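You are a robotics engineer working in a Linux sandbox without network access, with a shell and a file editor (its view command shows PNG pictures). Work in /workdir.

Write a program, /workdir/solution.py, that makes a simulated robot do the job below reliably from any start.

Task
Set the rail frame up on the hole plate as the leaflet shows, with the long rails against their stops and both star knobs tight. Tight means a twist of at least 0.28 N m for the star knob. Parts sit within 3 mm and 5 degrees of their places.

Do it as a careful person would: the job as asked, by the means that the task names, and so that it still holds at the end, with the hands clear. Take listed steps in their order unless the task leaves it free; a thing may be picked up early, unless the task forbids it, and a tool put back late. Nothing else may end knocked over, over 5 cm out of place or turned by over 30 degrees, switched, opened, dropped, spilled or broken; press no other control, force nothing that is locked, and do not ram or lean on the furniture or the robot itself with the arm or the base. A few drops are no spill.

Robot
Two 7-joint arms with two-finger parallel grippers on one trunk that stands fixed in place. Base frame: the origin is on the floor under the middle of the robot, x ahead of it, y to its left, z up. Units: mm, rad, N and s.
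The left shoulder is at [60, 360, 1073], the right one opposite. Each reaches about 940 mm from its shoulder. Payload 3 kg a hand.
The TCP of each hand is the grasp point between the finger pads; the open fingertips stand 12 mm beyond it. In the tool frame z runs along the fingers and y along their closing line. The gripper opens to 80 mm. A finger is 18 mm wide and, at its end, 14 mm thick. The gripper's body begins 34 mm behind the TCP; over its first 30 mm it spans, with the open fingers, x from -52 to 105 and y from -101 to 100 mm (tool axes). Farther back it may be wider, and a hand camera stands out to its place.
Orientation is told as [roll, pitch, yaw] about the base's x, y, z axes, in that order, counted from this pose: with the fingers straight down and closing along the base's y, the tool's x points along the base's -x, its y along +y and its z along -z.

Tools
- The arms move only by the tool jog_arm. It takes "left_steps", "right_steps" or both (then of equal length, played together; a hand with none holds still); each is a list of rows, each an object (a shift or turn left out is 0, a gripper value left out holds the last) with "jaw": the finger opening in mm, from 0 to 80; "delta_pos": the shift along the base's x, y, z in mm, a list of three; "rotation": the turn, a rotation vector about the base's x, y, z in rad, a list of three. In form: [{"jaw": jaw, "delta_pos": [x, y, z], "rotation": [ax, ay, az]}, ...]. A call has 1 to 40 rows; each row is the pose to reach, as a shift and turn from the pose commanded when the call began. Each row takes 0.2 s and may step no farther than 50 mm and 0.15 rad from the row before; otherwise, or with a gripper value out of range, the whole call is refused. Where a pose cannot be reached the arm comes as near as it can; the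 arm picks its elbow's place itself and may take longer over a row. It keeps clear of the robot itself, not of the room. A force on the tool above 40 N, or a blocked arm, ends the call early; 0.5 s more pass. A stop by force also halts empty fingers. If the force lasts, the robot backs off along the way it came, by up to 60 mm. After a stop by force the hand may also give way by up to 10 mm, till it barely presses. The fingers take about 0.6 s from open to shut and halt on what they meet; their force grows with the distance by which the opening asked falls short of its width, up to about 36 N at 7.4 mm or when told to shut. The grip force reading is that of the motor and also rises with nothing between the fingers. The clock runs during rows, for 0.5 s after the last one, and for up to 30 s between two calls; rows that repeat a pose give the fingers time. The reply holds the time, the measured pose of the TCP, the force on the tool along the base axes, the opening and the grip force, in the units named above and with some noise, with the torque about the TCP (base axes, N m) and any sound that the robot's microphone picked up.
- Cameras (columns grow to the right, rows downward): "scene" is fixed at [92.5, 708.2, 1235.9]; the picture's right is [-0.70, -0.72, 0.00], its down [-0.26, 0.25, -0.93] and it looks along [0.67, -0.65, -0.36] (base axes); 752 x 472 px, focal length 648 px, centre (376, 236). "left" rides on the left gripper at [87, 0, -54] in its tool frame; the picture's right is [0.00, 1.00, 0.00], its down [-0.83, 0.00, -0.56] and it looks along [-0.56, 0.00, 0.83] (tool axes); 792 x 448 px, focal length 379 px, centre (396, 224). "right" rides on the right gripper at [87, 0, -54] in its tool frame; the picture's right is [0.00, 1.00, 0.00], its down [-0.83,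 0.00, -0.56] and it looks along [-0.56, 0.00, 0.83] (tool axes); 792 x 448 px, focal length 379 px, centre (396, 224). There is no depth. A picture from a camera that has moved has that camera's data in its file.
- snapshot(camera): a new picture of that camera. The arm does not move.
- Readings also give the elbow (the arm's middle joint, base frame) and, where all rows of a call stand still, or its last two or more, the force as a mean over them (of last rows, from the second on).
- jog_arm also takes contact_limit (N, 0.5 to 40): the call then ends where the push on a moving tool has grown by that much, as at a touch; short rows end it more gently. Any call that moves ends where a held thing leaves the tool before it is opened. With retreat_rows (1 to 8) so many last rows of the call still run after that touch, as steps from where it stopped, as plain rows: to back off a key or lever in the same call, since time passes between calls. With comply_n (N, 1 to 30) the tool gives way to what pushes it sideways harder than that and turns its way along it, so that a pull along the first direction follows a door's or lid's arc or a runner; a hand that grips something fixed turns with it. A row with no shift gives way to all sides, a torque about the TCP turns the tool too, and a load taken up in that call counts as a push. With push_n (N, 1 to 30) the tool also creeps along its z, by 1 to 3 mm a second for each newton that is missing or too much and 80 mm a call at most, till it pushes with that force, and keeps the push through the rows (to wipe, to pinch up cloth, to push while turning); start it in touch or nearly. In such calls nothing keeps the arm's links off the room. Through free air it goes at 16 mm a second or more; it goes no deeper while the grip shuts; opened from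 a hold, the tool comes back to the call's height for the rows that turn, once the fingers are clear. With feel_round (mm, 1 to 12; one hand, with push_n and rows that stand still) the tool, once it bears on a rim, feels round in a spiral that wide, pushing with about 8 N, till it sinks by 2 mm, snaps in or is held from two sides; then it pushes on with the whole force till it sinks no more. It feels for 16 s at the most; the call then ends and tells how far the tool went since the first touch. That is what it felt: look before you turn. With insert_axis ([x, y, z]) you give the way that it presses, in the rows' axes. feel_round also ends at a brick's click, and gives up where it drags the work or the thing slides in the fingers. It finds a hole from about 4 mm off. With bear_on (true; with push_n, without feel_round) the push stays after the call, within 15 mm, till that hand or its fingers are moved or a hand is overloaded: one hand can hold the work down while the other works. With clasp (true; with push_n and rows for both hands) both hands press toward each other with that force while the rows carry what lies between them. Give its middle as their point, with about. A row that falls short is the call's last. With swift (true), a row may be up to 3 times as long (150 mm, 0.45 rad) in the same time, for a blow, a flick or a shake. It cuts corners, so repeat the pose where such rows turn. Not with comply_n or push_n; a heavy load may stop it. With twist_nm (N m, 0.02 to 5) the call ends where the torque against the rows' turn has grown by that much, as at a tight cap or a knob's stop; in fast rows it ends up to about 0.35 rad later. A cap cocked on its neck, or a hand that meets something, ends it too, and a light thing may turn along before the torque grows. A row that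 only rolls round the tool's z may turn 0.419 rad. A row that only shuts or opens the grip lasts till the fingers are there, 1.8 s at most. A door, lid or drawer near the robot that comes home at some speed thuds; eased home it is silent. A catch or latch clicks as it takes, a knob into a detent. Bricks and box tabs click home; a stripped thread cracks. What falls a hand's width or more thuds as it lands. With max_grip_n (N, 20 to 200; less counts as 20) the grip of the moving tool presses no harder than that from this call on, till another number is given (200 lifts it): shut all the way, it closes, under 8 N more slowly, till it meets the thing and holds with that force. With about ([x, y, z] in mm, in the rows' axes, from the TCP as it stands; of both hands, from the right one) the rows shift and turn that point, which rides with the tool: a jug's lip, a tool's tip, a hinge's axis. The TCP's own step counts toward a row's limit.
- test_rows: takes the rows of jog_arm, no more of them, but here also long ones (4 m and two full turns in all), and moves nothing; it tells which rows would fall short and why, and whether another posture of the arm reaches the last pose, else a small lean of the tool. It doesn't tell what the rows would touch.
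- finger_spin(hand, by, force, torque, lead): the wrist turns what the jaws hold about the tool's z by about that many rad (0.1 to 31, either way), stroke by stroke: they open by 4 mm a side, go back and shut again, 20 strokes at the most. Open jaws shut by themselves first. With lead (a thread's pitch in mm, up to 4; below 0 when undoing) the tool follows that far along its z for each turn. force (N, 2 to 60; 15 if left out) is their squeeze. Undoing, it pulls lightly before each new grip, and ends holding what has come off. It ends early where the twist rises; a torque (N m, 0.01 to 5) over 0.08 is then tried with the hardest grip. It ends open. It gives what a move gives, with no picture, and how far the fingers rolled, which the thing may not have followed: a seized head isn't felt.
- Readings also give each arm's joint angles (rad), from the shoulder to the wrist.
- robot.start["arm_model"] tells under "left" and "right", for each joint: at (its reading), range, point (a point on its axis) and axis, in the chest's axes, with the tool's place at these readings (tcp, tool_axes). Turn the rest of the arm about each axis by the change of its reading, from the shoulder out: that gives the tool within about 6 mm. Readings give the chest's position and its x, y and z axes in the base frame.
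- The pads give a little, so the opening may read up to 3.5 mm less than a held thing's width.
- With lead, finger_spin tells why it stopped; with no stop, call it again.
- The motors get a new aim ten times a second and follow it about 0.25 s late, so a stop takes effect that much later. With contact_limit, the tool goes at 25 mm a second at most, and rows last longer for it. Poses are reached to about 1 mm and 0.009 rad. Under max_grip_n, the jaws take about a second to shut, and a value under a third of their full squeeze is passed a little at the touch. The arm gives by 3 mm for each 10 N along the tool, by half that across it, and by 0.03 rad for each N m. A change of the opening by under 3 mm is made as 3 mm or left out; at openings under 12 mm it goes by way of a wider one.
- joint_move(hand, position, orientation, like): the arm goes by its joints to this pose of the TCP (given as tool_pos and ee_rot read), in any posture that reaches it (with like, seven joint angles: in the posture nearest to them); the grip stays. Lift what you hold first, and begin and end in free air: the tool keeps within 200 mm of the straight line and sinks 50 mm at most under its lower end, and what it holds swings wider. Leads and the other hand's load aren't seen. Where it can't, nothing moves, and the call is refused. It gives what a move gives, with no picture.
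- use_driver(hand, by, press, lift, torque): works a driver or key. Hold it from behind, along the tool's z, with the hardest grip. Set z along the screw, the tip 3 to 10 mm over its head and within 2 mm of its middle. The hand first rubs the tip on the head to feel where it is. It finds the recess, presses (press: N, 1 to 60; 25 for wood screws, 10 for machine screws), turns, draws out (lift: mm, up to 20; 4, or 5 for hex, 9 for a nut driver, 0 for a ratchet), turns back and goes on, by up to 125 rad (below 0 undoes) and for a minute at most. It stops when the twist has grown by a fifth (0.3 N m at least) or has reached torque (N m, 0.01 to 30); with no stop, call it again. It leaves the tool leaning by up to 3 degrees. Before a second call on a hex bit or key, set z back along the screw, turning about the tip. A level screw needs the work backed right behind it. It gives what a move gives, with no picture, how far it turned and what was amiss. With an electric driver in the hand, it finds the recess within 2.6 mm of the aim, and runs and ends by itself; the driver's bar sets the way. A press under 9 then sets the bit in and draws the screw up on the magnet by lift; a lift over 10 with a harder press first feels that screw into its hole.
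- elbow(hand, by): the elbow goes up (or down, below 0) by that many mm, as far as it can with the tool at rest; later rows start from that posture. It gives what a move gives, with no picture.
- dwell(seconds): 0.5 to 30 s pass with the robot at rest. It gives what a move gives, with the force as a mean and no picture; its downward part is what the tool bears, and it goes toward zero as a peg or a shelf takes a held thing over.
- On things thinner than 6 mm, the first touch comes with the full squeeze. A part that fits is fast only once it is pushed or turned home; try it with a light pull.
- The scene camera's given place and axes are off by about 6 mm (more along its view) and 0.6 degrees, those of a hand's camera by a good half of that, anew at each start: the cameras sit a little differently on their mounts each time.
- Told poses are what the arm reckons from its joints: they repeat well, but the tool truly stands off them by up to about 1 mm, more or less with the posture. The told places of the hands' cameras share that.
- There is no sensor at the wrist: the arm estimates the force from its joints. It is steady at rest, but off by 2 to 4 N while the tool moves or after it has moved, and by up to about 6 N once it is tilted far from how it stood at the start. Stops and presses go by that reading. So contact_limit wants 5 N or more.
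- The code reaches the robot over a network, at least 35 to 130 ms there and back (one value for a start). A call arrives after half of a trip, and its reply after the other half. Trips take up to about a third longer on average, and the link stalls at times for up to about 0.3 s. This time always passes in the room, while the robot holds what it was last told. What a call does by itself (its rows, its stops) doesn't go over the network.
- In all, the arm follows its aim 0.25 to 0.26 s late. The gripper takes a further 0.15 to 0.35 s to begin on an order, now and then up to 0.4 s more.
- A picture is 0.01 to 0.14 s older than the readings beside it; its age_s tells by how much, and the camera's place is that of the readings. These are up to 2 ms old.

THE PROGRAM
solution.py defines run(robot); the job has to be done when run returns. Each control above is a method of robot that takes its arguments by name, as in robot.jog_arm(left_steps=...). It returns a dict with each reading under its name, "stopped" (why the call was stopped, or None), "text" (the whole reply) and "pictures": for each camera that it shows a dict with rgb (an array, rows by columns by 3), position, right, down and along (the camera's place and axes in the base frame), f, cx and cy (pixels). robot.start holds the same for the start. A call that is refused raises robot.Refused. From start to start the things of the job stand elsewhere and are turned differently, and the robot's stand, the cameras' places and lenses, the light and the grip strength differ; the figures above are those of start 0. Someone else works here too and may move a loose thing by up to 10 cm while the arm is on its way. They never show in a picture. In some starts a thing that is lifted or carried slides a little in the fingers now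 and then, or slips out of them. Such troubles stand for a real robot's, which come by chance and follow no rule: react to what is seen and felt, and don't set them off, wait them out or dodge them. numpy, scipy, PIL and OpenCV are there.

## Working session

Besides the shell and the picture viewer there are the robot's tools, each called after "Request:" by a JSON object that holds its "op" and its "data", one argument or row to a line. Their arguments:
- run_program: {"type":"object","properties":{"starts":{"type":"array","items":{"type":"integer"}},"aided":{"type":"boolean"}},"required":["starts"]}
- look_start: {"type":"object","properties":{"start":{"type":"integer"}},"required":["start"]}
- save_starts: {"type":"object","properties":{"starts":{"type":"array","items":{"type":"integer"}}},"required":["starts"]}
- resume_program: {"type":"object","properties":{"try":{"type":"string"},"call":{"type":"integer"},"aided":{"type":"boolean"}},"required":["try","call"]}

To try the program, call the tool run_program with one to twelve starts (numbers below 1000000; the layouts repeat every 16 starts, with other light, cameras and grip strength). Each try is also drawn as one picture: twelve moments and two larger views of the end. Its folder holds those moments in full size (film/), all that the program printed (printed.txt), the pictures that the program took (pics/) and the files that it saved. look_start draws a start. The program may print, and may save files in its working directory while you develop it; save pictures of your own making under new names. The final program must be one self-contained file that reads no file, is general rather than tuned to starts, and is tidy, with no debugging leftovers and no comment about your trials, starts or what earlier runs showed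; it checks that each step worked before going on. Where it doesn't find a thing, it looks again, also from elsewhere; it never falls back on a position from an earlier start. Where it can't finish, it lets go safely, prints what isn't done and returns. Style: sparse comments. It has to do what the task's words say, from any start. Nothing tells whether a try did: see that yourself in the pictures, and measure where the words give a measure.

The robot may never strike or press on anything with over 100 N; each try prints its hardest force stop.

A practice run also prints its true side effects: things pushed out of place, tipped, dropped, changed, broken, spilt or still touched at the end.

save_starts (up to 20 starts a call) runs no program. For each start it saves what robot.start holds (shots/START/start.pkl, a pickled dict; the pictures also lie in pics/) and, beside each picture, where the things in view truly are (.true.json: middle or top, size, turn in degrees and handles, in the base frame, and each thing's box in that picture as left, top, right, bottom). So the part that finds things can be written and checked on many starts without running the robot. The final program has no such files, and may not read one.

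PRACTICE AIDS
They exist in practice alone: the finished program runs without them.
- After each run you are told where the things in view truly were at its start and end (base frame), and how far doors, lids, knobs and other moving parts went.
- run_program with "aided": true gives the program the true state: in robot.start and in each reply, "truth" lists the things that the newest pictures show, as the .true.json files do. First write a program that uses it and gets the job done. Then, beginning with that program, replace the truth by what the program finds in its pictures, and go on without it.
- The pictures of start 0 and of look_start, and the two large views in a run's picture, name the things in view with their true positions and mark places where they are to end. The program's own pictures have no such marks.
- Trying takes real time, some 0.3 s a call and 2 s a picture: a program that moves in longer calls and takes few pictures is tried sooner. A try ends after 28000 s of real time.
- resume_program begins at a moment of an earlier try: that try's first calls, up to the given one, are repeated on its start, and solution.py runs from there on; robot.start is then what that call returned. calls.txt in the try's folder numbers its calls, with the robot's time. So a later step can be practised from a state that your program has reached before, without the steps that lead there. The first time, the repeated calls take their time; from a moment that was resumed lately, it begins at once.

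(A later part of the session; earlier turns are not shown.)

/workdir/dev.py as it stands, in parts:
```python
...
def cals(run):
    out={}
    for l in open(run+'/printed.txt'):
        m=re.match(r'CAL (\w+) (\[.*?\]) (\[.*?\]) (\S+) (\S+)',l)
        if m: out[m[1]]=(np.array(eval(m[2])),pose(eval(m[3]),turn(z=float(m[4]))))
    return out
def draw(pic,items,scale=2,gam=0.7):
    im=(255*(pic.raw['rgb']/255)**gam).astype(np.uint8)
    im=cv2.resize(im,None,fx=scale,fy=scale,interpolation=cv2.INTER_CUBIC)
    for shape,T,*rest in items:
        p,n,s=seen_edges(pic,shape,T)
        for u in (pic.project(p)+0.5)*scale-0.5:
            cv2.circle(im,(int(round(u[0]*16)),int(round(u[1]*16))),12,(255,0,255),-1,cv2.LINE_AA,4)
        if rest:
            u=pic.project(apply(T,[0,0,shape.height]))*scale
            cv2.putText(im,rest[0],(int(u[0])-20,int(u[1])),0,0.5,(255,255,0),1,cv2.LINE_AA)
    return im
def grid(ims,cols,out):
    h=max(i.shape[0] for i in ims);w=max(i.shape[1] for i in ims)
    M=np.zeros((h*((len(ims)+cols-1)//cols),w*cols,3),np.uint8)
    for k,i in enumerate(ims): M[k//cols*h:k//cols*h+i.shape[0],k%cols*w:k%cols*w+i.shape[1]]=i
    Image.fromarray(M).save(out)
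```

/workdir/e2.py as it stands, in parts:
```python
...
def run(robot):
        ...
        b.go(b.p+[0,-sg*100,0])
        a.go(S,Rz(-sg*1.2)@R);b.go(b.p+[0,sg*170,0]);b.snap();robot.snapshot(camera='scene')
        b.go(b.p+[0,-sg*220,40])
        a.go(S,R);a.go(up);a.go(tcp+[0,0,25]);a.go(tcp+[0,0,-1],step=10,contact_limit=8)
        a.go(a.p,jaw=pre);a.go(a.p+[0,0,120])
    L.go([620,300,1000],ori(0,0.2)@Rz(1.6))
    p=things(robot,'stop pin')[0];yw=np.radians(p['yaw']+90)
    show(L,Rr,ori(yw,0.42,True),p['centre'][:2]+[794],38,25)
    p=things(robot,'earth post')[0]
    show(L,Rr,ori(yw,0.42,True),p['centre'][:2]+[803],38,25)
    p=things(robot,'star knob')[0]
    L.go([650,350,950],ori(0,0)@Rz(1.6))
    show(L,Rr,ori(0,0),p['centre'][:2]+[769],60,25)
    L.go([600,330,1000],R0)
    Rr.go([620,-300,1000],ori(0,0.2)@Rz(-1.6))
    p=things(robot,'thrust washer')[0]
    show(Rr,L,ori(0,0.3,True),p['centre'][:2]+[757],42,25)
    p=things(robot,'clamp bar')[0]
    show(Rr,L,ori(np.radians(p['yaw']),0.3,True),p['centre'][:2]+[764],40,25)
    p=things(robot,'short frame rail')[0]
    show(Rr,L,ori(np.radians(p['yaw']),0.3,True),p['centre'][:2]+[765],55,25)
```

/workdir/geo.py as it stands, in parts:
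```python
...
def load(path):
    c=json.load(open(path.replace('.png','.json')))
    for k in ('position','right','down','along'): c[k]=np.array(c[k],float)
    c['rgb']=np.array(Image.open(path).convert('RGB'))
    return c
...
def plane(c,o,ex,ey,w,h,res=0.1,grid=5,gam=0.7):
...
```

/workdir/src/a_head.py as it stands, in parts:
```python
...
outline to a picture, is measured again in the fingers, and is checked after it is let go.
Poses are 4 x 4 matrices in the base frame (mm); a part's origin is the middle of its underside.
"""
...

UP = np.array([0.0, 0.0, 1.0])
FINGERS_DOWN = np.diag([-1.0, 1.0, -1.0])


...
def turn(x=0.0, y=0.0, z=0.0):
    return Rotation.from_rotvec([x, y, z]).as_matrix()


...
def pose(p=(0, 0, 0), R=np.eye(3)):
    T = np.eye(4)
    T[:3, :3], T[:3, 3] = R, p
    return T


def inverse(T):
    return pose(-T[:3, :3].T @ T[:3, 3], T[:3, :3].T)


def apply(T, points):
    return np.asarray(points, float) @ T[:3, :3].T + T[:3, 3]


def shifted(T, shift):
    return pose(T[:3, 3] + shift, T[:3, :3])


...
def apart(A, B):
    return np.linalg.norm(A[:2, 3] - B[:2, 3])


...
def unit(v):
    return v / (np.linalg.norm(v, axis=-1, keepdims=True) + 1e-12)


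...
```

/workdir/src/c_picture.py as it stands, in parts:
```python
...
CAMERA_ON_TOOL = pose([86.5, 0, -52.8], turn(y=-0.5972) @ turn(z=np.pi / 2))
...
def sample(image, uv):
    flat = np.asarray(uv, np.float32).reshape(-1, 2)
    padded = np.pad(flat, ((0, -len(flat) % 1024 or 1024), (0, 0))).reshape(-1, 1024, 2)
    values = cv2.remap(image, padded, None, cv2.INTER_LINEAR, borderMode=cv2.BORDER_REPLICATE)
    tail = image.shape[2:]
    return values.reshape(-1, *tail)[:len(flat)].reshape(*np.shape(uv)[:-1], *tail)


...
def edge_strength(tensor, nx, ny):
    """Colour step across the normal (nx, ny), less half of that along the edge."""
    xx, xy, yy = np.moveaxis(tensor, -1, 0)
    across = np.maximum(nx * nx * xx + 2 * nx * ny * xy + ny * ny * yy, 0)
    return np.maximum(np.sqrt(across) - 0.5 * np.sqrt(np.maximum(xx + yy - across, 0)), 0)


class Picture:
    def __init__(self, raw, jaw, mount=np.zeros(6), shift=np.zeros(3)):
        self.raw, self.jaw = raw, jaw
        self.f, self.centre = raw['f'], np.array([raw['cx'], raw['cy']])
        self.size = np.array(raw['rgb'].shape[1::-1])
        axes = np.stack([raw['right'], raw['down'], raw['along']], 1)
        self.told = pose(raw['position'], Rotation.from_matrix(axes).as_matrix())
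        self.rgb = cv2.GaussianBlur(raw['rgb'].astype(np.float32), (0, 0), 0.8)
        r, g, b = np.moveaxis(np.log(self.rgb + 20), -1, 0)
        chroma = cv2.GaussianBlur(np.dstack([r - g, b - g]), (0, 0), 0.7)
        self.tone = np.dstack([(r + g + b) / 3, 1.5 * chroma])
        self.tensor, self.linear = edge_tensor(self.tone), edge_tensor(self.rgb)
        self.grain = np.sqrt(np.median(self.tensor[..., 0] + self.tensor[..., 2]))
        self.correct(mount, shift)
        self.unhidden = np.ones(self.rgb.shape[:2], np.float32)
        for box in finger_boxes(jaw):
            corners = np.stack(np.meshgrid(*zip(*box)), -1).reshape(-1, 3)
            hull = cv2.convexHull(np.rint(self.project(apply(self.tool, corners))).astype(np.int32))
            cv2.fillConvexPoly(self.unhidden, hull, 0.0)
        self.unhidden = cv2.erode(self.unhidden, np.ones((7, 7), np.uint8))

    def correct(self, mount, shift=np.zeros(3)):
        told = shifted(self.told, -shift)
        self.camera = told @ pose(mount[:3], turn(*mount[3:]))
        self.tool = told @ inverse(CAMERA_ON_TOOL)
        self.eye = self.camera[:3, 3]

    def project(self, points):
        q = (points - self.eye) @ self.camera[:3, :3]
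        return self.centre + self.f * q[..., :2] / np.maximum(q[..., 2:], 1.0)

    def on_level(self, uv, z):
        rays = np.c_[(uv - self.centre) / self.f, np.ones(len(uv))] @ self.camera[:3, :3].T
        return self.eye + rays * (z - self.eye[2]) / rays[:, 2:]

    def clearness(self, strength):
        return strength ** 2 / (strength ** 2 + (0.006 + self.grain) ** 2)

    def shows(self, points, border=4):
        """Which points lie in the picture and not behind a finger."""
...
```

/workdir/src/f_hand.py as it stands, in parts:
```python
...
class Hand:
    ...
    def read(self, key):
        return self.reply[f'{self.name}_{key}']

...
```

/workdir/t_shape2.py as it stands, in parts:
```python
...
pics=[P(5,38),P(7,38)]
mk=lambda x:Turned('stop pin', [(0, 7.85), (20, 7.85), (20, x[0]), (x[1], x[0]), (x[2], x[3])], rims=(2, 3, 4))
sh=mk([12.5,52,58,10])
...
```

View /workdir/tmp/s.png

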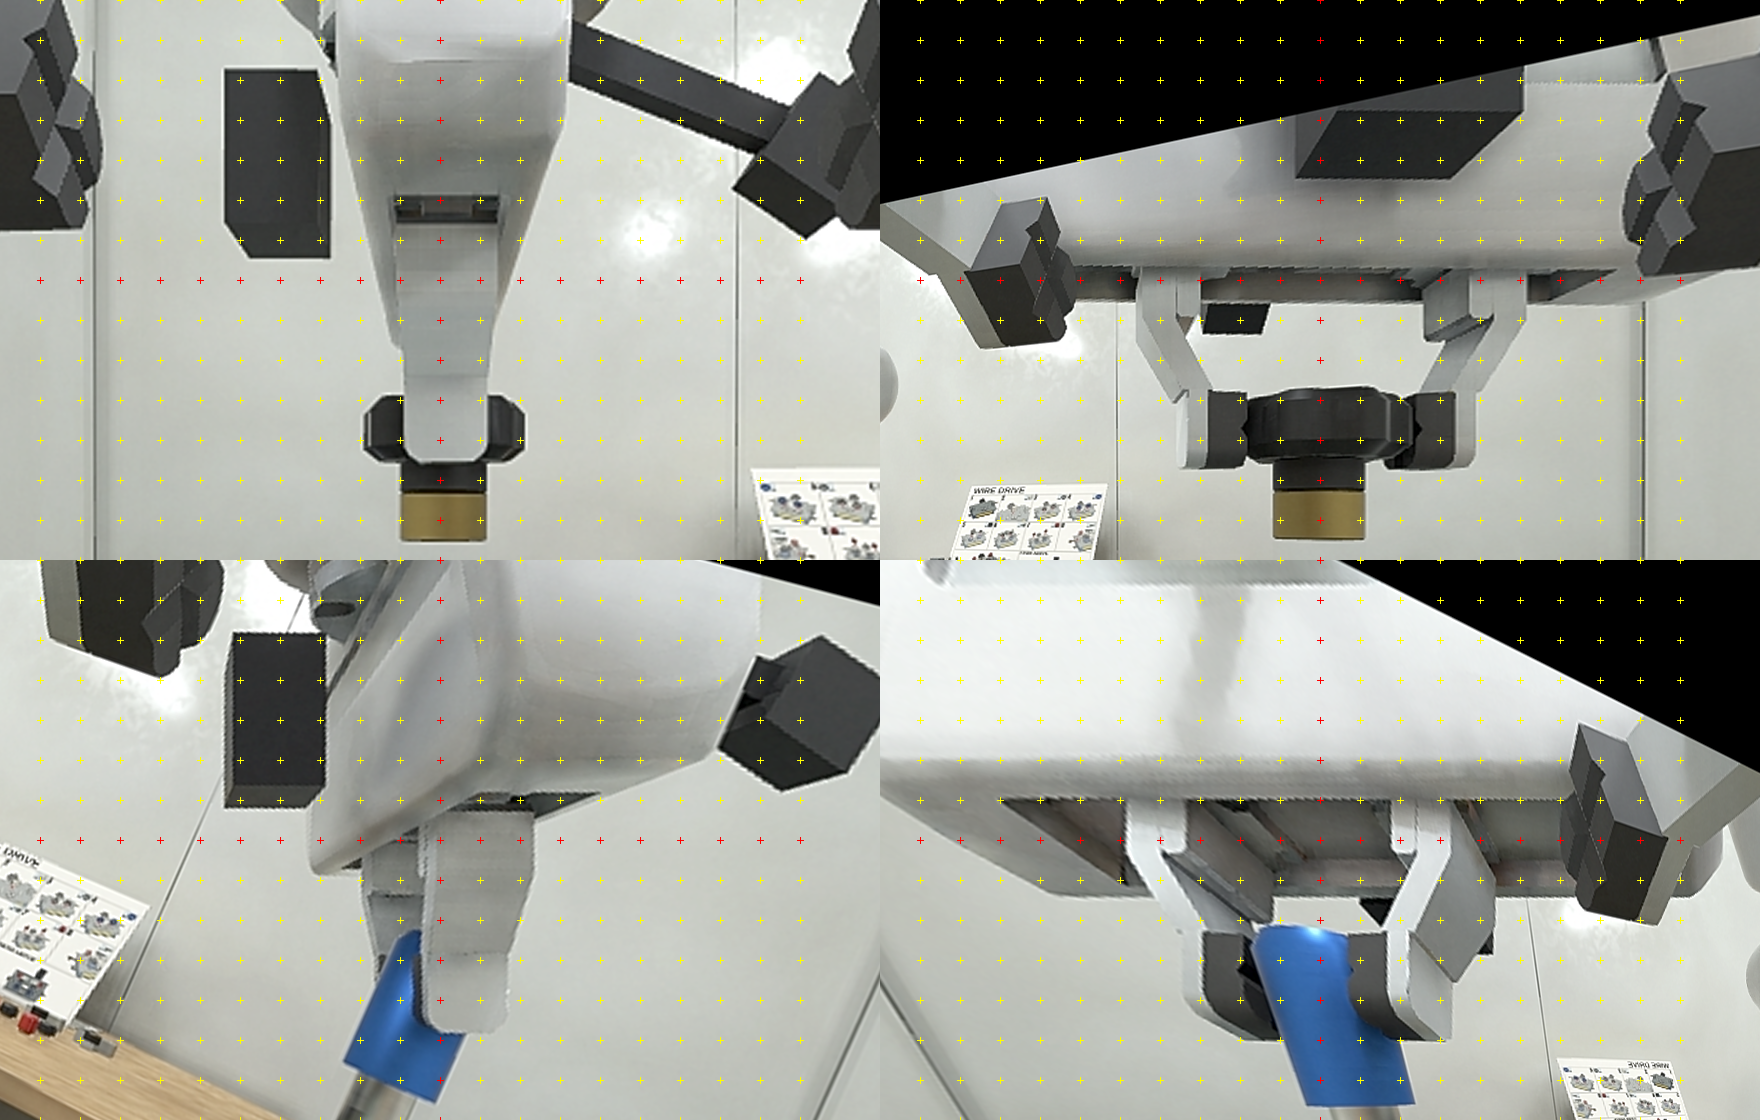

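```bash
cd /workdir && cat > t_leaf.py <<'EOF'
from dev import *
ims=[]
for st in (100,101,102,104,107,109,111,114):
    run=f'runs/008_start{st}';c=cals(run)
    f=sorted(glob.glob(run+'/pics/*right.png'))[1]
    pic=Picture(geo.load(f),80,c['right'][0])
    cam=dict(pic.raw,position=pic.eye,right=pic.camera[:3,0],down=pic.camera[:3,1],along=pic.camera[:3,2])
    im=geo.plane(cam,c['right'][1][:3,3]+[150,0,-26],[0,-1,0],[1,0,0],400,160,1.0,50,0.8)
    ims.append(im)
grid(ims,2,'tmp/s.png')
EOF
python t_leaf.py
```

```text
(no output)
```

View /workdir/tmp/s.png

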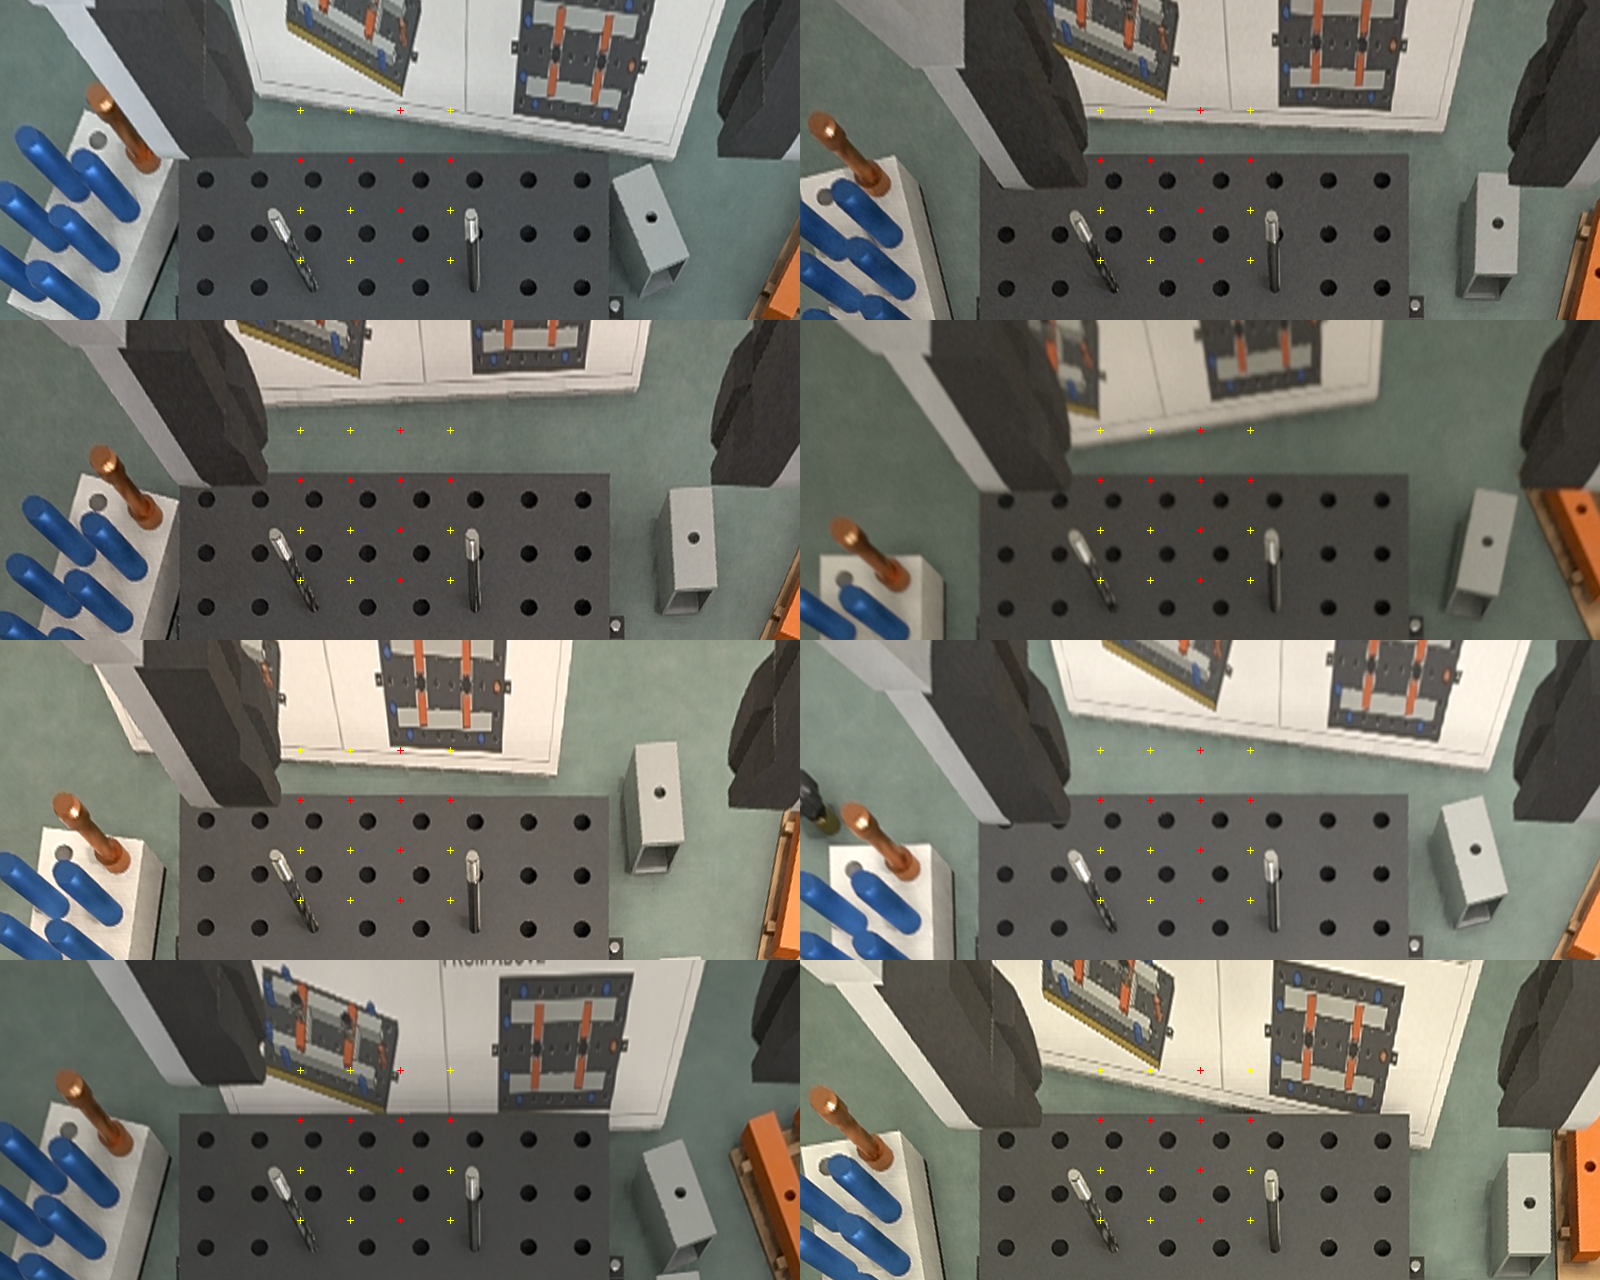

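```bash
cd /workdir && cat > src/b_shapes.py <<'EOF'
# ---------------------------------------------------------------- shapes

def circle(radius, z=0.0, count=56):
    a = np.linspace(0, 2 * np.pi, count, endpoint=False)
    return np.c_[radius * np.cos(a), radius * np.sin(a), np.full(count, float(z))]


def lattice(xs, ys, zs):
    return np.stack(np.meshgrid(xs, ys, zs, indexing='ij'), -1).reshape(-1, 3).astype(float)


def line(a, b, group, spacing=3.0):
    count = max(2, int(np.linalg.norm(np.subtract(b, a)) / spacing))
    along = unit(np.subtract(b, a, dtype=float))
    return np.c_[np.linspace(a, b, count + 2)[1:-1], np.tile([*along, group], (count, 1))]


def loop(points, group=None):
    quarters = 4 * np.arange(len(points)) // len(points)
    along = unit(np.roll(points, -1, 0) - np.roll(points, 1, 0))
    return np.c_[points, along, quarters if group is None else np.full(len(points), group)]


class Shape:
    """A kind of part. `edges` has rows of a point, a direction and the side that it belongs to."""
    MARCH = np.cumsum(np.linspace(0.9, 4.0, 22))

    def hides(self, points, eye):
        along = points[:, None] + unit(eye - points)[:, None] * self.MARCH[:, None]
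        return (self.depth(along) > 0.12).any(1)

    def outline(self, eye):
        rows = np.vstack([self.edges, *self.flanks(eye)])
        return rows[~self.hides(rows[:, :3], eye)]

    def flanks(self, eye):
        return []


class Turned(Shape):
    LOBE_DEPTH = 2.8

    def __init__(self, name, colour, profile, rims, hole=0.0, lobes=0):
        self.name, self.colour, self.lobes = name, colour, lobes
        self.z, self.r = np.array(profile, float).T
        self.height = self.z[-1]
        self.length = self.width = 2 * self.r.max()
        self.period = 2 * np.pi / lobes if lobes else 0.0
        bore = [loop(circle(hole / 2, self.height, 28), 4)] if hole else []
        self.edges = np.vstack([loop(self.rim(*profile[i])) for i in rims] + bore)
        self.skin = np.vstack([circle(0.7 * r, z, 12) for z, r in profile[rims[0]:]])
        self.cloud = np.vstack([circle(np.interp(z, self.z, self.r), z, 16)
                                for z in np.linspace(0, self.height, 10)] + [self.height * UP])

    def lobed(self, radius):
        return (radius > 15) * bool(self.lobes)

    def rim(self, z, radius):
        points = circle(radius, z, 84 if self.lobes else 56)
        wave = np.sin(self.lobes / 2 * np.arctan2(points[:, 1], points[:, 0])) ** 2
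        points[:, :2] *= 1 - self.lobed(radius) * self.LOBE_DEPTH / radius * wave[:, None]
        return points

    def depth(self, points):
        z = points[..., 2]
        radius = np.interp(z, self.z, self.r)
        inward = radius - self.LOBE_DEPTH * self.lobed(radius) - np.hypot(points[..., 0], points[..., 1])
        return np.minimum(inward, np.minimum(z, self.height - z))

    def flanks(self, eye):
        lines, away = [], np.hypot(*eye[:2])
        for z0, z1, r, r1 in zip(self.z, self.z[1:], self.r, self.r[1:]):
            if r == r1 < away and z1 - z0 > 5 and not self.lobed(r):
                for a in np.arctan2(eye[1], eye[0]) + np.arccos(r / away) * np.array([-1, 1]):
                    ends = ([r * np.cos(a), r * np.sin(a), z] for z in (z0, z1))
                    lines.append(line(*ends, a // (np.pi / 2) % 4, 1.5))
        return lines


class Block(Shape):
    def __init__(self, name, colour, length, width, height, hole=0.0):
        self.name, self.colour, self.period = name, colour, np.pi
        self.length, self.width, self.height = length, width, height
        corners = np.array([[1, 1], [-1, 1], [-1, -1], [1, -1]]) * [length / 2, width / 2]
        lines = [loop(circle(hole / 2, height, 28), 4)] if hole else []
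        for side, (a, b) in enumerate(zip(corners, np.roll(corners, 1, 0))):
            spacing = max(2.0, np.linalg.norm(a - b) / 50)
            lines += [line([*a, height], [*b, height], side, spacing),
                      line([*a, 0], [*b, 0], side, 3 * spacing), line([*a, 0], [*a, height], side, 7.0)]
        self.edges = np.vstack(lines)
        self.skin = lattice(np.linspace(-0.45, 0.45, 30) * length, np.array([-0.3, 0.3]) * width, height)
        self.cloud = lattice(*(np.linspace(-n / 2, n / 2, int(n / 9) + 2) for n in (length, width)), height)

    def depth(self, points):
        half = np.array([self.length, self.width, self.height]) / 2
        return (half - np.abs(points - half * UP)).min(-1)


PIN = Turned('stop pin', 'blue', [(0, 7.85), (20, 7.85), (20, 12.5), (53, 12.5), (58, 10)], rims=(2, 3, 4))
POST = Turned('earth post', 'orange', [(0, 7.85), (20, 7.85), (20, 13), (28, 13), (28, 8), (54, 8), (54, 11),
                                       (62, 11), (64, 9)], rims=(2, 3, 6, 7, 8))
WASHER = Turned('washer', 'grey', [(0, 15), (8, 15)], rims=(0, 1), hole=11.0)
KNOB = Turned('star knob', 'black', [(0, 11), (20, 11), (20, 18), (23, 21), (32, 21), (35, 18)],
              rims=(0, 3, 4, 5), lobes=7)
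STUD = Turned('stud', 'grey', [(0, 5), (62.5, 5), (63.5, 4)], rims=(1, 2))
SHORT_RAIL = Block('short rail', 'bright', 93, 40, 30, hole=11)
LONG_RAIL = Block('long rail', 'bright', 324, 40, 30)
BAR = Block('clamp bar', 'orange', 160, 25, 12, hole=11)
RACK = Block('pin rack', 'bright', 200, 90, 26)
PLATE = Block('plate', 'grey', 250, 400, 26)


class Part:
    def __init__(self, shape, where=None, fixed=False):
        self.shape, self.pose, self.fixed = shape, where, fixed


EOF
cat > src/e_fit.py <<'EOF'
# ---------------------------------------------------------------- finding parts

def resting(shape, slide=20.0, rise=0.01):
    """How far a part that stands on something may be from a guess: three shifts, three turns."""
    return np.array([slide, slide, rise, 1e-4, 1e-4, 0.3 if shape.period else 1e-4])


def seen_edges(picture, shape, T, covers=()):
    """A part's visible edge points, with their normals in the picture, pixels to a mm and sides."""
    rows = shape.outline(apply(inverse(T), picture.eye))
    points = apply(T, rows[:, :3])
    step = picture.project(points + rows[:, 3:6] @ T[:3, :3].T) - picture.project(points)
    scale = picture.f / np.maximum((points - picture.eye) @ picture.camera[:3, 2], 1)
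    keep = picture.shows(points) & (np.linalg.norm(step, axis=1) > 0.2 * scale)
    for cover in covers:
        back = inverse(cover.pose)
        keep &= ~cover.shape.hides(apply(back, points), apply(back, picture.eye))
    return points[keep], unit(step[keep]) @ [[0, 1], [-1, 0]], scale[keep], rows[keep, 6]


def nearest_edges(picture, uv, normals, reach):
    """For each point, the offset in pixels to the likeliest edge within reach, and its clearness."""
    def strength(tensor, offsets):
        values = sample(tensor, uv[:, None] + normals[:, None] * offsets[..., None])
        return edge_strength(values, normals[:, :1], normals[:, 1:])

    shares = np.linspace(-1, 1, 41)
    profile = strength(picture.tensor, reach[:, None] * shares)
    inner = profile[:, 1:-1]
    clear = picture.clearness(inner) * ((inner >= profile[:, :-2]) & (inner > profile[:, 2:]))
    best = (clear * np.sqrt(inner) * np.exp(-1.2 * shares[1:-1] ** 2)).argmax(1)
    offset = shares[best + 1] * reach
    for _ in range(2):
        fan = offset[:, None] + np.linspace(-1.5, 1.5, 7)
        mass = strength(picture.linear, fan) ** 3 + 1e-9
        offset = (fan * mass).sum(1) / mass.sum(1)
    return offset, clear[np.arange(len(uv)), best]


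def fit(pictures, shape, guess, spread, frame=None, reach=4.0, covers=()):
    """Fits a part's outline; returns its pose and how well the pictures bear it out, from 0 to 1.

    `spread` says how freely it may shift along and turn about the axes of `frame`.
    """
    frame = pose(guess[:3, 3]) if frame is None else frame
    x, T = np.zeros(6), guess
    for span in np.geomspace(reach, 0.8, 6):
        found = []
        for picture in pictures:
            points, normals, scale, sides = seen_edges(picture, shape, T, covers)
            if len(points) < 12:
                continue
            uv, width = picture.project(points), np.maximum(span * scale, 2.5)
            push = np.stack([10 * ((picture.project(points + 0.1 * axis) - uv) * normals).sum(1)
                             for axis in frame[:3, :3].T], 1)
            slope = np.c_[push, np.cross(apply(inverse(frame), points), push)]
            found.append((slope, *nearest_edges(picture, uv, normals, width), width, sides))
        if not found:
            return guess, 0.0
        slope, offset, clear, width, sides = map(np.concatenate, zip(*found))
        step = np.zeros(6)
        for soft in (1.0, 0.5, 0.3, 0.25, 0.25):
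            weight = 0.3 * clear / (1 + ((offset - slope @ step) / (soft * width)) ** 2) ** 2
            normal = slope.T @ (slope * weight[:, None]) + np.diag(spread ** -2.0)
            step = np.linalg.solve(normal, slope.T @ (weight * offset) - x / spread ** 2)
        x = x + step
        T = frame @ pose(x[:3], turn(*x[3:])) @ inverse(frame) @ guess
    support = clear * np.exp(-((offset - slope @ step) / (0.5 * width)) ** 2)
    weakest = min([support[sides == k].mean() for k in range(5) if (sides == k).sum() > 7] + [support.mean()])
    return T, 0.6 * support.mean() + 0.4 * weakest


def coloured_right(picture, shape, T):
    points = apply(T, shape.skin)
    points = points[picture.shows(points)]
    if len(points) < 0.25 * len(shape.skin):
        return False
    light, red, blue = sample(picture.tone, picture.project(points)).T
    warmth, light = red - blue, light - np.median(picture.tone[::4, ::4, 0])
    if shape.colour == 'blue':
        return np.mean(warmth < -0.5) > 0.3
    if shape.colour == 'orange':
        return np.mean(warmth > 0.65) > 0.3
    lit = {'black': light < 0, 'bright': light > -0.2, 'grey': True}[shape.colour]
    return np.mean((np.abs(warmth) < 0.55) & lit) > 0.65


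def top_view(picture, level, cell):
    """Edge clearness in twelve directions on a level, as maps over x and y, and their corner."""
    corners = picture.on_level(np.array([[0, 0], [1, 0], [0, 1], [1, 1]]) * picture.size, level)[:, :2]
    low = np.maximum(corners.min(0), picture.eye[:2] - 420)
    high = np.minimum(corners.max(0), picture.eye[:2] + 420)
    xs, ys = (np.arange(a, b, cell) for a, b in zip(low, high))
    uv = picture.project(lattice(xs, ys, level)).reshape(len(xs), len(ys), 2)
    by_x, by_y = np.gradient(uv, axis=0), np.gradient(uv, axis=1)
    tensor = sample(cv2.GaussianBlur(picture.tensor, (0, 0), 0.8), uv)
    inside = ((uv > 2) & (uv < picture.size - 3)).all(-1) & (sample(picture.unhidden, uv) > 0.5)
    maps = []
    for angle in np.arange(12) * np.pi / 12:
        along = unit(np.cos(angle) * by_x + np.sin(angle) * by_y).astype(np.float32)
        strength = edge_strength(tensor, along[..., 1], -along[..., 0])
        maps.append(np.where(inside, picture.clearness(0.5 * strength), 0.2))
    return np.array(maps, np.float32), low


def top_matches(picture, shape, base, count=14):
    """Poses at which the top of a part that stands at height `base` matches the picture best."""
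    cell = 1.5 if shape.length > 50 else 1.0
    rows = shape.edges[shape.edges[:, 2] > shape.height - 5.5]
    rows = rows[::max(1, len(rows) // 60)]
    maps, low = top_view(picture, base + rows[:, 2].mean(), cell)
    pad = int((shape.length + shape.width) / 2 / cell)
    nx, ny = maps.shape[1:]
    maps = np.pad(maps, ((0, 0), (pad, pad), (pad, pad)), constant_values=0.2)
    best, best_yaw = np.zeros((2, nx, ny), np.float32)
    for yaw in np.arange(0, shape.period + 1e-6, 3.0 * cell / shape.length):
        places = np.rint(rows[:, :3] @ turn(z=yaw).T / cell).astype(int) + pad
        bins = np.rint((np.arctan2(rows[:, 4], rows[:, 3]) + yaw) * 12 / np.pi).astype(int) % 12
        total = np.zeros((nx, ny), np.float32)
        for (i, j, _), k in zip(places, bins):
            total += maps[k, i:i + nx, j:j + ny]
        best_yaw[total > best] = yaw
        best = np.maximum(best, total)
    peaks = np.argwhere((best == cv2.dilate(best, np.ones((13, 13), np.uint8))) & (best > 0.3 * len(rows)))
    peaks = peaks[np.argsort(-best[tuple(peaks.T)])[:count]]
    return [pose([*(low + cell * at), base], turn(z=best_yaw[tuple(at)])) for at in peaks]


def in_view(picture, shape, T):
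    """The share of a part's top that the picture shows."""
    return picture.shows(apply(T, shape.edges[shape.edges[:, 2] == shape.height, :3])).mean()


def sightings(picture, shape, base):
    """The parts of one kind that a picture shows, as (pose, score), the surest first."""
    fits = [fit([picture], shape, T, resting(shape)) for T in top_matches(picture, shape, base)
            if in_view(picture, shape, T) > 0.7]
    return sorted(((T, score) for T, score in fits if score > 0.3 and coloured_right(picture, shape, T)),
                  key=lambda found: -found[1])


def find_leaflet(picture):
    """Points on the leaflet's leaning board, from where its white foot meets the table."""
    xs, ys = np.arange(120, 300, 2.0), np.arange(-420, 420, 2.0)
    points = lattice(xs, ys, TABLE)
    light = sample(picture.tone, picture.project(points))[:, 0]
    shown = picture.shows(points)
    middle = np.percentile(light[shown], [25, 92]).mean()
    white = (shown & (light > middle)).reshape(len(xs), len(ys))
    foot = np.c_[xs[white.argmax(0)], ys][white.any(0)]
    best = foot[:0]
    for lean in np.arange(-0.4, 0.4, 0.01):
        across = foot @ [1, -lean]
        on_line = np.abs(across[:, None] - across) < 3
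        if len(foot) and on_line.sum(1).max() > len(best):
            best = foot[on_line[on_line.sum(1).argmax()]]
    if len(best) < 120:
        return None
    lean, offset = np.polyfit(best[:, 1], best[:, 0], 1)
    ends = np.percentile(best[:, 1], [1, 99])
    half = max(215, 430 - (ends[1] - ends[0]) / 2 - 10)
    board = lattice(0, np.arange(-half, half, 12), np.arange(0, 280, 10))
    board[:, 0] = 0.553 * board[:, 2]
    return apply(pose([offset + lean * ends.mean(), ends.mean(), TABLE], turn(z=-np.arctan(lean))), board)


EOF
python - <<'EOF'
s=open('/workdir/src/c_picture.py').read()
s=s.replace("mount=np.zeros(6), shift=np.zeros(3)):\n        self.raw, self.jaw = raw, jaw","mount=np.zeros(6), frame=np.eye(4)):\n        self.raw = raw  #D\n        self.jaw = jaw")
s=s.replace("""        self.told = pose(raw['position'], Rotation.from_matrix(axes).as_matrix())
""","""        self.told = inverse(frame) @ pose(raw['position'], Rotation.from_matrix(axes).as_matrix())
        self.tool = self.told @ inverse(CAMERA_ON_TOOL)
""")
s=s.replace("self.correct(mount, shift)","self.correct(mount)")
s=s.replace("""    def correct(self, mount, shift=np.zeros(3)):
        told = shifted(self.told, -shift)
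        self.camera = told @ pose(mount[:3], turn(*mount[3:]))
        self.tool = told @ inverse(CAMERA_ON_TOOL)
""","""    def correct(self, mount):
        self.camera = self.told @ pose(mount[:3], turn(*mount[3:]))
""")
s=s.replace("""            corners = np.stack(np.meshgrid(*zip(*box)), -1).reshape(-1, 3)
            hull = cv2.convexHull(np.rint(self.project(apply(self.tool, corners))).astype(np.int32))
            cv2.fillConvexPoly(self.unhidden, hull, 0.0)
""","""            corners = self.project(apply(self.tool, lattice(*zip(*box))))
            cv2.fillConvexPoly(self.unhidden, cv2.convexHull(np.rint(corners).astype(np.int32)), 0.0)
""")
open('/workdir/src/c_picture.py','w').write(s)
s=open('/workdir/src/a_head.py').read()
s=s.replace("UP = np.array([0.0, 0.0, 1.0])\n","UP = np.array([0.0, 0.0, 1.0])\nTABLE = -26.0\n")
s=s.replace("Poses are 4 x 4 matrices in the base frame (mm); a part's origin is the middle of its underside.","Poses are 4 x 4 matrices in mm, counted from the middle of the plate's top: x away from the\nrobot, y to its left. A part's origin is the middle of its underside.")
open('/workdir/src/a_head.py','w').write(s)
s=open('/workdir/dev.py').read()
s=s.replace("p,n,s=seen_edges","p,n,s,_=seen_edges")
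open('/workdir/dev.py','w').write(s)
EOF
cat > t_det2.py <<'EOF'
from dev import *
import pickle
NAME={'stop pin':'stop pin','earth post':'earth post','star knob':'star knob','long rail':'long frame rail','short rail':'short frame rail','clamp bar':'clamp bar','washer':'thrust washer','pin rack':'x'}
def truth(start):
    out=[]
    for f in glob.glob(f'shots/{start%16}/pics/*.true.json'):
        out+=json.load(open(f))['things']
    return out
if __name__=='__main__':
  rows=[];ims=[]
  for st in (100,101,102,104,107,109,111,114):
    run=f'runs/008_start{st}';c=cals(run);tr=truth(st)
    for h,kinds in (('left',[(PIN,-20),(POST,-20),(KNOB,-26),(LONG_RAIL,-26),(RACK,-26),(SHORT_RAIL,-26),(WASHER,-26)]),('right',[(SHORT_RAIL,-26),(BAR,-16),(WASHER,-16),(LONG_RAIL,-26),(KNOB,-26),(POST,-20)])):
        for f in sorted(glob.glob(run+f'/pics/*{h}.png'))[-2:]:
            pic=Picture(geo.load(f),80,*c[h])
            for shape,dz in kinds:
                seen=[]
                for T,s in sightings(pic,shape,dz):
                    if any(apart(T,U)<10 for U in seen): continue
                    seen.append(T)
                    d=min([np.hypot(*(np.array(t['centre'][:2])-[780,-20]-T[:2,3])) for t in tr if t['name']==NAME[shape.name]]+[999])
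                    rows.append((shape.name,st,f[-13:-4],d,s,in_view(pic,shape,T),*T[:2,3]))
                    if shape is RACK and len(seen)==1 and '041' in f: ims.append(draw(pic,[(shape,T,'%.2f'%s)],1)[:,200:650])
  grid(ims,4,'tmp/s.png')
  for k in dict.fromkeys(r[0] for r in rows):
    A=np.array([r[3:] for r in rows if r[0]==k]);t=A[:,0]<5
    if t.any(): print(k,t.sum(),'d',np.percentile(A[t,0],[50,100]),'score',np.sort(A[t,1])[:4],np.median(A[t,1]).round(2))
    F=[r for r in rows if r[0]==k and r[3]>=5];F.sort(key=lambda r:-r[4])
    for r in F[:(14 if k=='star knob' else 4)]: print('     F',k,r[1],r[2],np.array(r[3:]))
EOF
time python t_det2.py
```

```text
stop pin 77 d [0.91 1.92] score [0.39 0.39 0.42 0.46] 0.66
     F stop pin 102 /041_left [ 20.04   0.36   1.   -40.01 278.82]
     F stop pin 101 /041_left [ 21.35   0.34   1.   -27.29 271.27]
     F stop pin 104 /041_left [ 21.16   0.33   1.   -49.86 328.74]
     F stop pin 102 /041_left [ 20.     0.33   1.    46.33 261.18]
earth post 6 d [0.98 1.64] score [0.63 0.64 0.67 0.7 ] 0.68
     F earth post 107 023_right [ 623.51    0.37    1.    -71.83 -349.53]
     F earth post 114 023_right [ 709.58    0.34    1.    -60.72 -400.25]
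     F earth post 104 /041_left [ 18.02   0.34   1.    39.64 292.54]
     F earth post 102 020_right [ 590.66    0.34    1.    -39.29 -347.22]
star knob 12 d [0.72 1.75] score [0.53 0.54 0.54 0.54] 0.58
     F star knob 109 /041_left [270.25   0.71   1.   127.64 371.6 ]
     F star knob 104 /044_left [ 85.04   0.63   1.    -1.22 457.98]
     F star knob 102 /044_left [146.08   0.61   1.   -25.16 420.49]
     F star knob 107 /041_left [162.24   0.58   1.    82.48 420.16]
     F star knob 101 /041_left [160.46   0.55   1.    58.3  439.27]
     F star knob 104 /041_left [ 86.1    0.55   1.    -0.04 458.07]
     F star knob 114 /041_left [114.07   0.54   1.    76.05 425.23]
     F star knob 100 /041_left [129.07   0.53   1.    14.44 424.55]
     F star knob 102 /041_left [147.29   0.53   1.   -23.97 420.65]
     F star knob 111 /041_left [154.48   0.52   1.   118.32 433.96]
long rail 15 d [0.83 2.61] score [0.3  0.34 0.35 0.37] 0.38
     F long rail 101 023_right [  20.45    0.37    0.74 -194.01 -139.35]
     F long rail 101 023_right [  32.31    0.36    0.76 -192.86 -151.16]
     F long rail 104 023_right [  12.12    0.35    0.79 -195.66 -167.96]
     F long rail 102 /041_left [200.55   0.34   0.71 -36.28 318.88]
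     F pin rack 111 /044_left [999.     0.43   0.75 -80.06 100.07]
     F pin rack 114 /044_left [999.     0.41   0.71 -83.21 100.22]
     F pin rack 102 /044_left [999.     0.41   0.75 -83.62 100.14]
     F pin rack 100 /044_left [999.     0.41   0.72 -83.82 100.  ]
short rail 22 d [0.98 2.09] score [0.35 0.36 0.37 0.37] 0.43
     F short rail 114 /044_left [538.02   0.38   1.   -68.99 293.91]
     F short rail 114 /041_left [587.02   0.37   1.    83.13 319.9 ]
     F short rail 111 020_right [ 166.56    0.35    1.    166.08 -147.53]
     F short rail 107 /044_left [571.72   0.35   1.   -84.4  302.62]
washer 31 d [1.51 2.73] score [0.42 0.45 0.45 0.45] 0.55
     F washer 107 /044_left [582.65   0.4    1.    -0.37 210.94]
     F washer 102 020_right [ 156.17    0.39    1.      2.3  -215.64]
     F washer 114 023_right [ 170.71    0.38    1.     -3.24 -214.4 ]
     F washer 114 023_right [ 285.98    0.38    0.82 -275.5  -199.59]
clamp bar 16 d [1.34 2.07] score [0.59 0.64 0.66 0.66] 0.72
     F clamp bar 107 023_right [  75.75    0.42    0.79  -17.2  -430.75]
     F clamp bar 102 023_right [  76.18    0.41    0.92  -38.98 -426.89]
     F clamp bar 101 020_right [  74.12    0.41    0.78  -65.9  -418.97]
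     F clamp bar 102 020_right [  37.9     0.39    1.     -3.38 -441.07]
real	0m58.999s
user	1m10.185s
sys	0m0.269s
```

View /workdir/tmp/s.png

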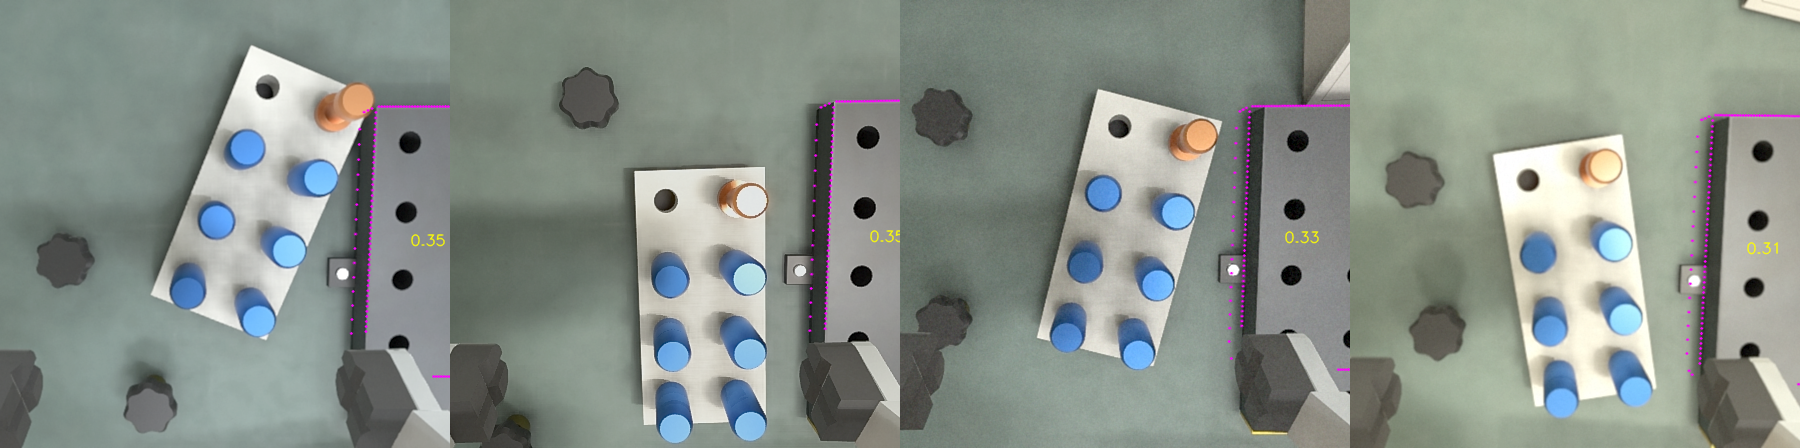

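```bash
cd /workdir && cat > t_dim.py <<'EOF'
from dev import *
from t_det2 import truth
ims=[]
for st in (100,101,102,104,107,109,111,114):
    run=f'runs/008_start{st}';c=cals(run);tr=truth(st)
    for h in ('left','right'):
        pics=[Picture(geo.load(f),80,*c[h]) for f in sorted(glob.glob(run+f'/pics/*{h}.png'))[-2:]]
        out=[]
        for shape,nm,z in ((LONG_RAIL,'long frame rail',-26),(SHORT_RAIL,'short frame rail',-26),(BAR,'clamp bar',-16),(PIN,'stop pin',-20),(WASHER,'thrust washer',-16)):
            done=[]
            for t in tr:
                if t['name']!=nm or t['centre'] in done or (t['centre'][1]>0)!=(h=='left'): continue
                done.append(t['centre'])
                G=pose([t['centre'][0]-780,t['centre'][1]+20,z],turn(z=np.radians(t['yaw'])))
                pic=max(pics,key=lambda p:in_view(p,shape,G))
                T,s=fit([pic],shape,G,resting(shape,rise=3))
                out.append('%s z%.1f s%.2f'%(nm[:2],T[2,3]-z,s))
                if st in (100,104) and shape in (LONG_RAIL,SHORT_RAIL):
                    im=draw(pic,[(shape,T)],4)
                    for e in ((-1,1) if shape is LONG_RAIL else (0,)):
                        u=(pic.project(apply(T,[e*shape.length*0.45,0,30]))*4).astype(int);im2=np.pad(im,((400,400),(400,400),(0,0)));ims.append(im2[u[1]+100:u[1]+700,u[0]+150:u[0]+650])
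        print(st,h,' '.join(out))
grid(ims[:12],4,'tmp/s.png')
EOF
python t_dim.py
```

```text
100 left lo z-1.3 s0.58 st z-2.6 s0.68 st z-1.8 s0.72 st z-1.6 s0.53 st z-1.9 s0.69 st z-1.9 s0.53 st z-1.9 s0.67
100 right lo z-4.7 s0.95 sh z-1.9 s0.66 sh z-2.5 s0.65 cl z-2.1 s0.86 cl z-2.1 s0.94 th z-0.9 s0.64 th z-1.1 s0.63
101 left lo z-2.0 s0.41 st z-1.7 s0.76 st z-1.9 s0.74 st z-2.2 s0.72 st z-1.2 s0.72 st z-1.2 s0.38 st z-0.4 s0.69
101 right lo z-3.2 s0.73 sh z-2.3 s0.44 sh z-2.0 s0.50 cl z-1.7 s0.83 cl z-1.5 s0.95 th z-0.5 s0.67 th z-1.5 s0.56
102 left lo z-1.4 s0.50 st z-2.2 s0.76 st z-1.9 s0.79 st z-2.4 s0.67 st z-1.7 s0.78 st z-1.0 s0.60 st z-1.9 s0.79
102 right lo z-1.8 s0.59 sh z-1.9 s0.41 sh z-2.1 s0.57 cl z-1.9 s0.85 cl z-1.7 s0.96 th z-0.9 s0.66 th z-0.8 s0.58
104 left lo z-1.8 s0.51 st z-1.6 s0.56 st z-1.0 s0.66 st z-1.9 s0.81 st z-2.4 s0.77 st z-1.8 s0.73 st z-1.2 s0.74
104 right lo z-1.7 s0.78 sh z-1.5 s0.50 sh z-1.6 s0.52 cl z-1.8 s0.83 cl z-1.5 s0.79 th z-1.1 s0.53 th z-0.9 s0.58
107 left lo z-0.9 s0.58 st z-2.5 s0.76 st z-1.9 s0.72 st z-1.8 s0.72 st z-1.2 s0.65 st z-1.6 s0.53 st z-1.1 s0.72
107 right lo z-1.2 s0.57 sh z-2.1 s0.60 sh z-2.3 s0.46 cl z-2.2 s0.83 cl z-2.5 s0.93 th z-1.4 s0.65 th z-1.5 s0.51
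109 left lo z-1.8 s0.45 st z-1.7 s0.74 st z-1.8 s0.80 st z-0.9 s0.82 st z-1.2 s0.80 st z-1.9 s0.68 st z-1.4 s0.77
109 right lo z-1.9 s0.68 sh z-1.9 s0.45 sh z-2.3 s0.51 cl z-2.0 s0.81 cl z-2.0 s0.94 th z-0.7 s0.68 th z-0.8 s0.56
111 left lo z-1.3 s0.45 st z-2.2 s0.78 st z-2.1 s0.78 st z-2.1 s0.57 st z-1.9 s0.71 st z-1.6 s0.53 st z-1.2 s0.69
111 right lo z-1.7 s0.66 sh z-1.8 s0.42 sh z-1.9 s0.56 cl z-2.0 s0.95 cl z-2.0 s0.59 th z-1.3 s0.81 th z-1.3 s0.63
114 left lo z-1.5 s0.64 st z-1.8 s0.69 st z-1.4 s0.71 st z-2.3 s0.69 st z-1.0 s0.65 st z-0.2 s0.39 st z-2.0 s0.62
114 right lo z-2.1 s0.72 sh z-2.3 s0.52 sh z-2.4 s0.66 cl z-2.3 s0.83 cl z-2.3 s0.97 th z-1.3 s0.49 th z-1.1 s0.64
```

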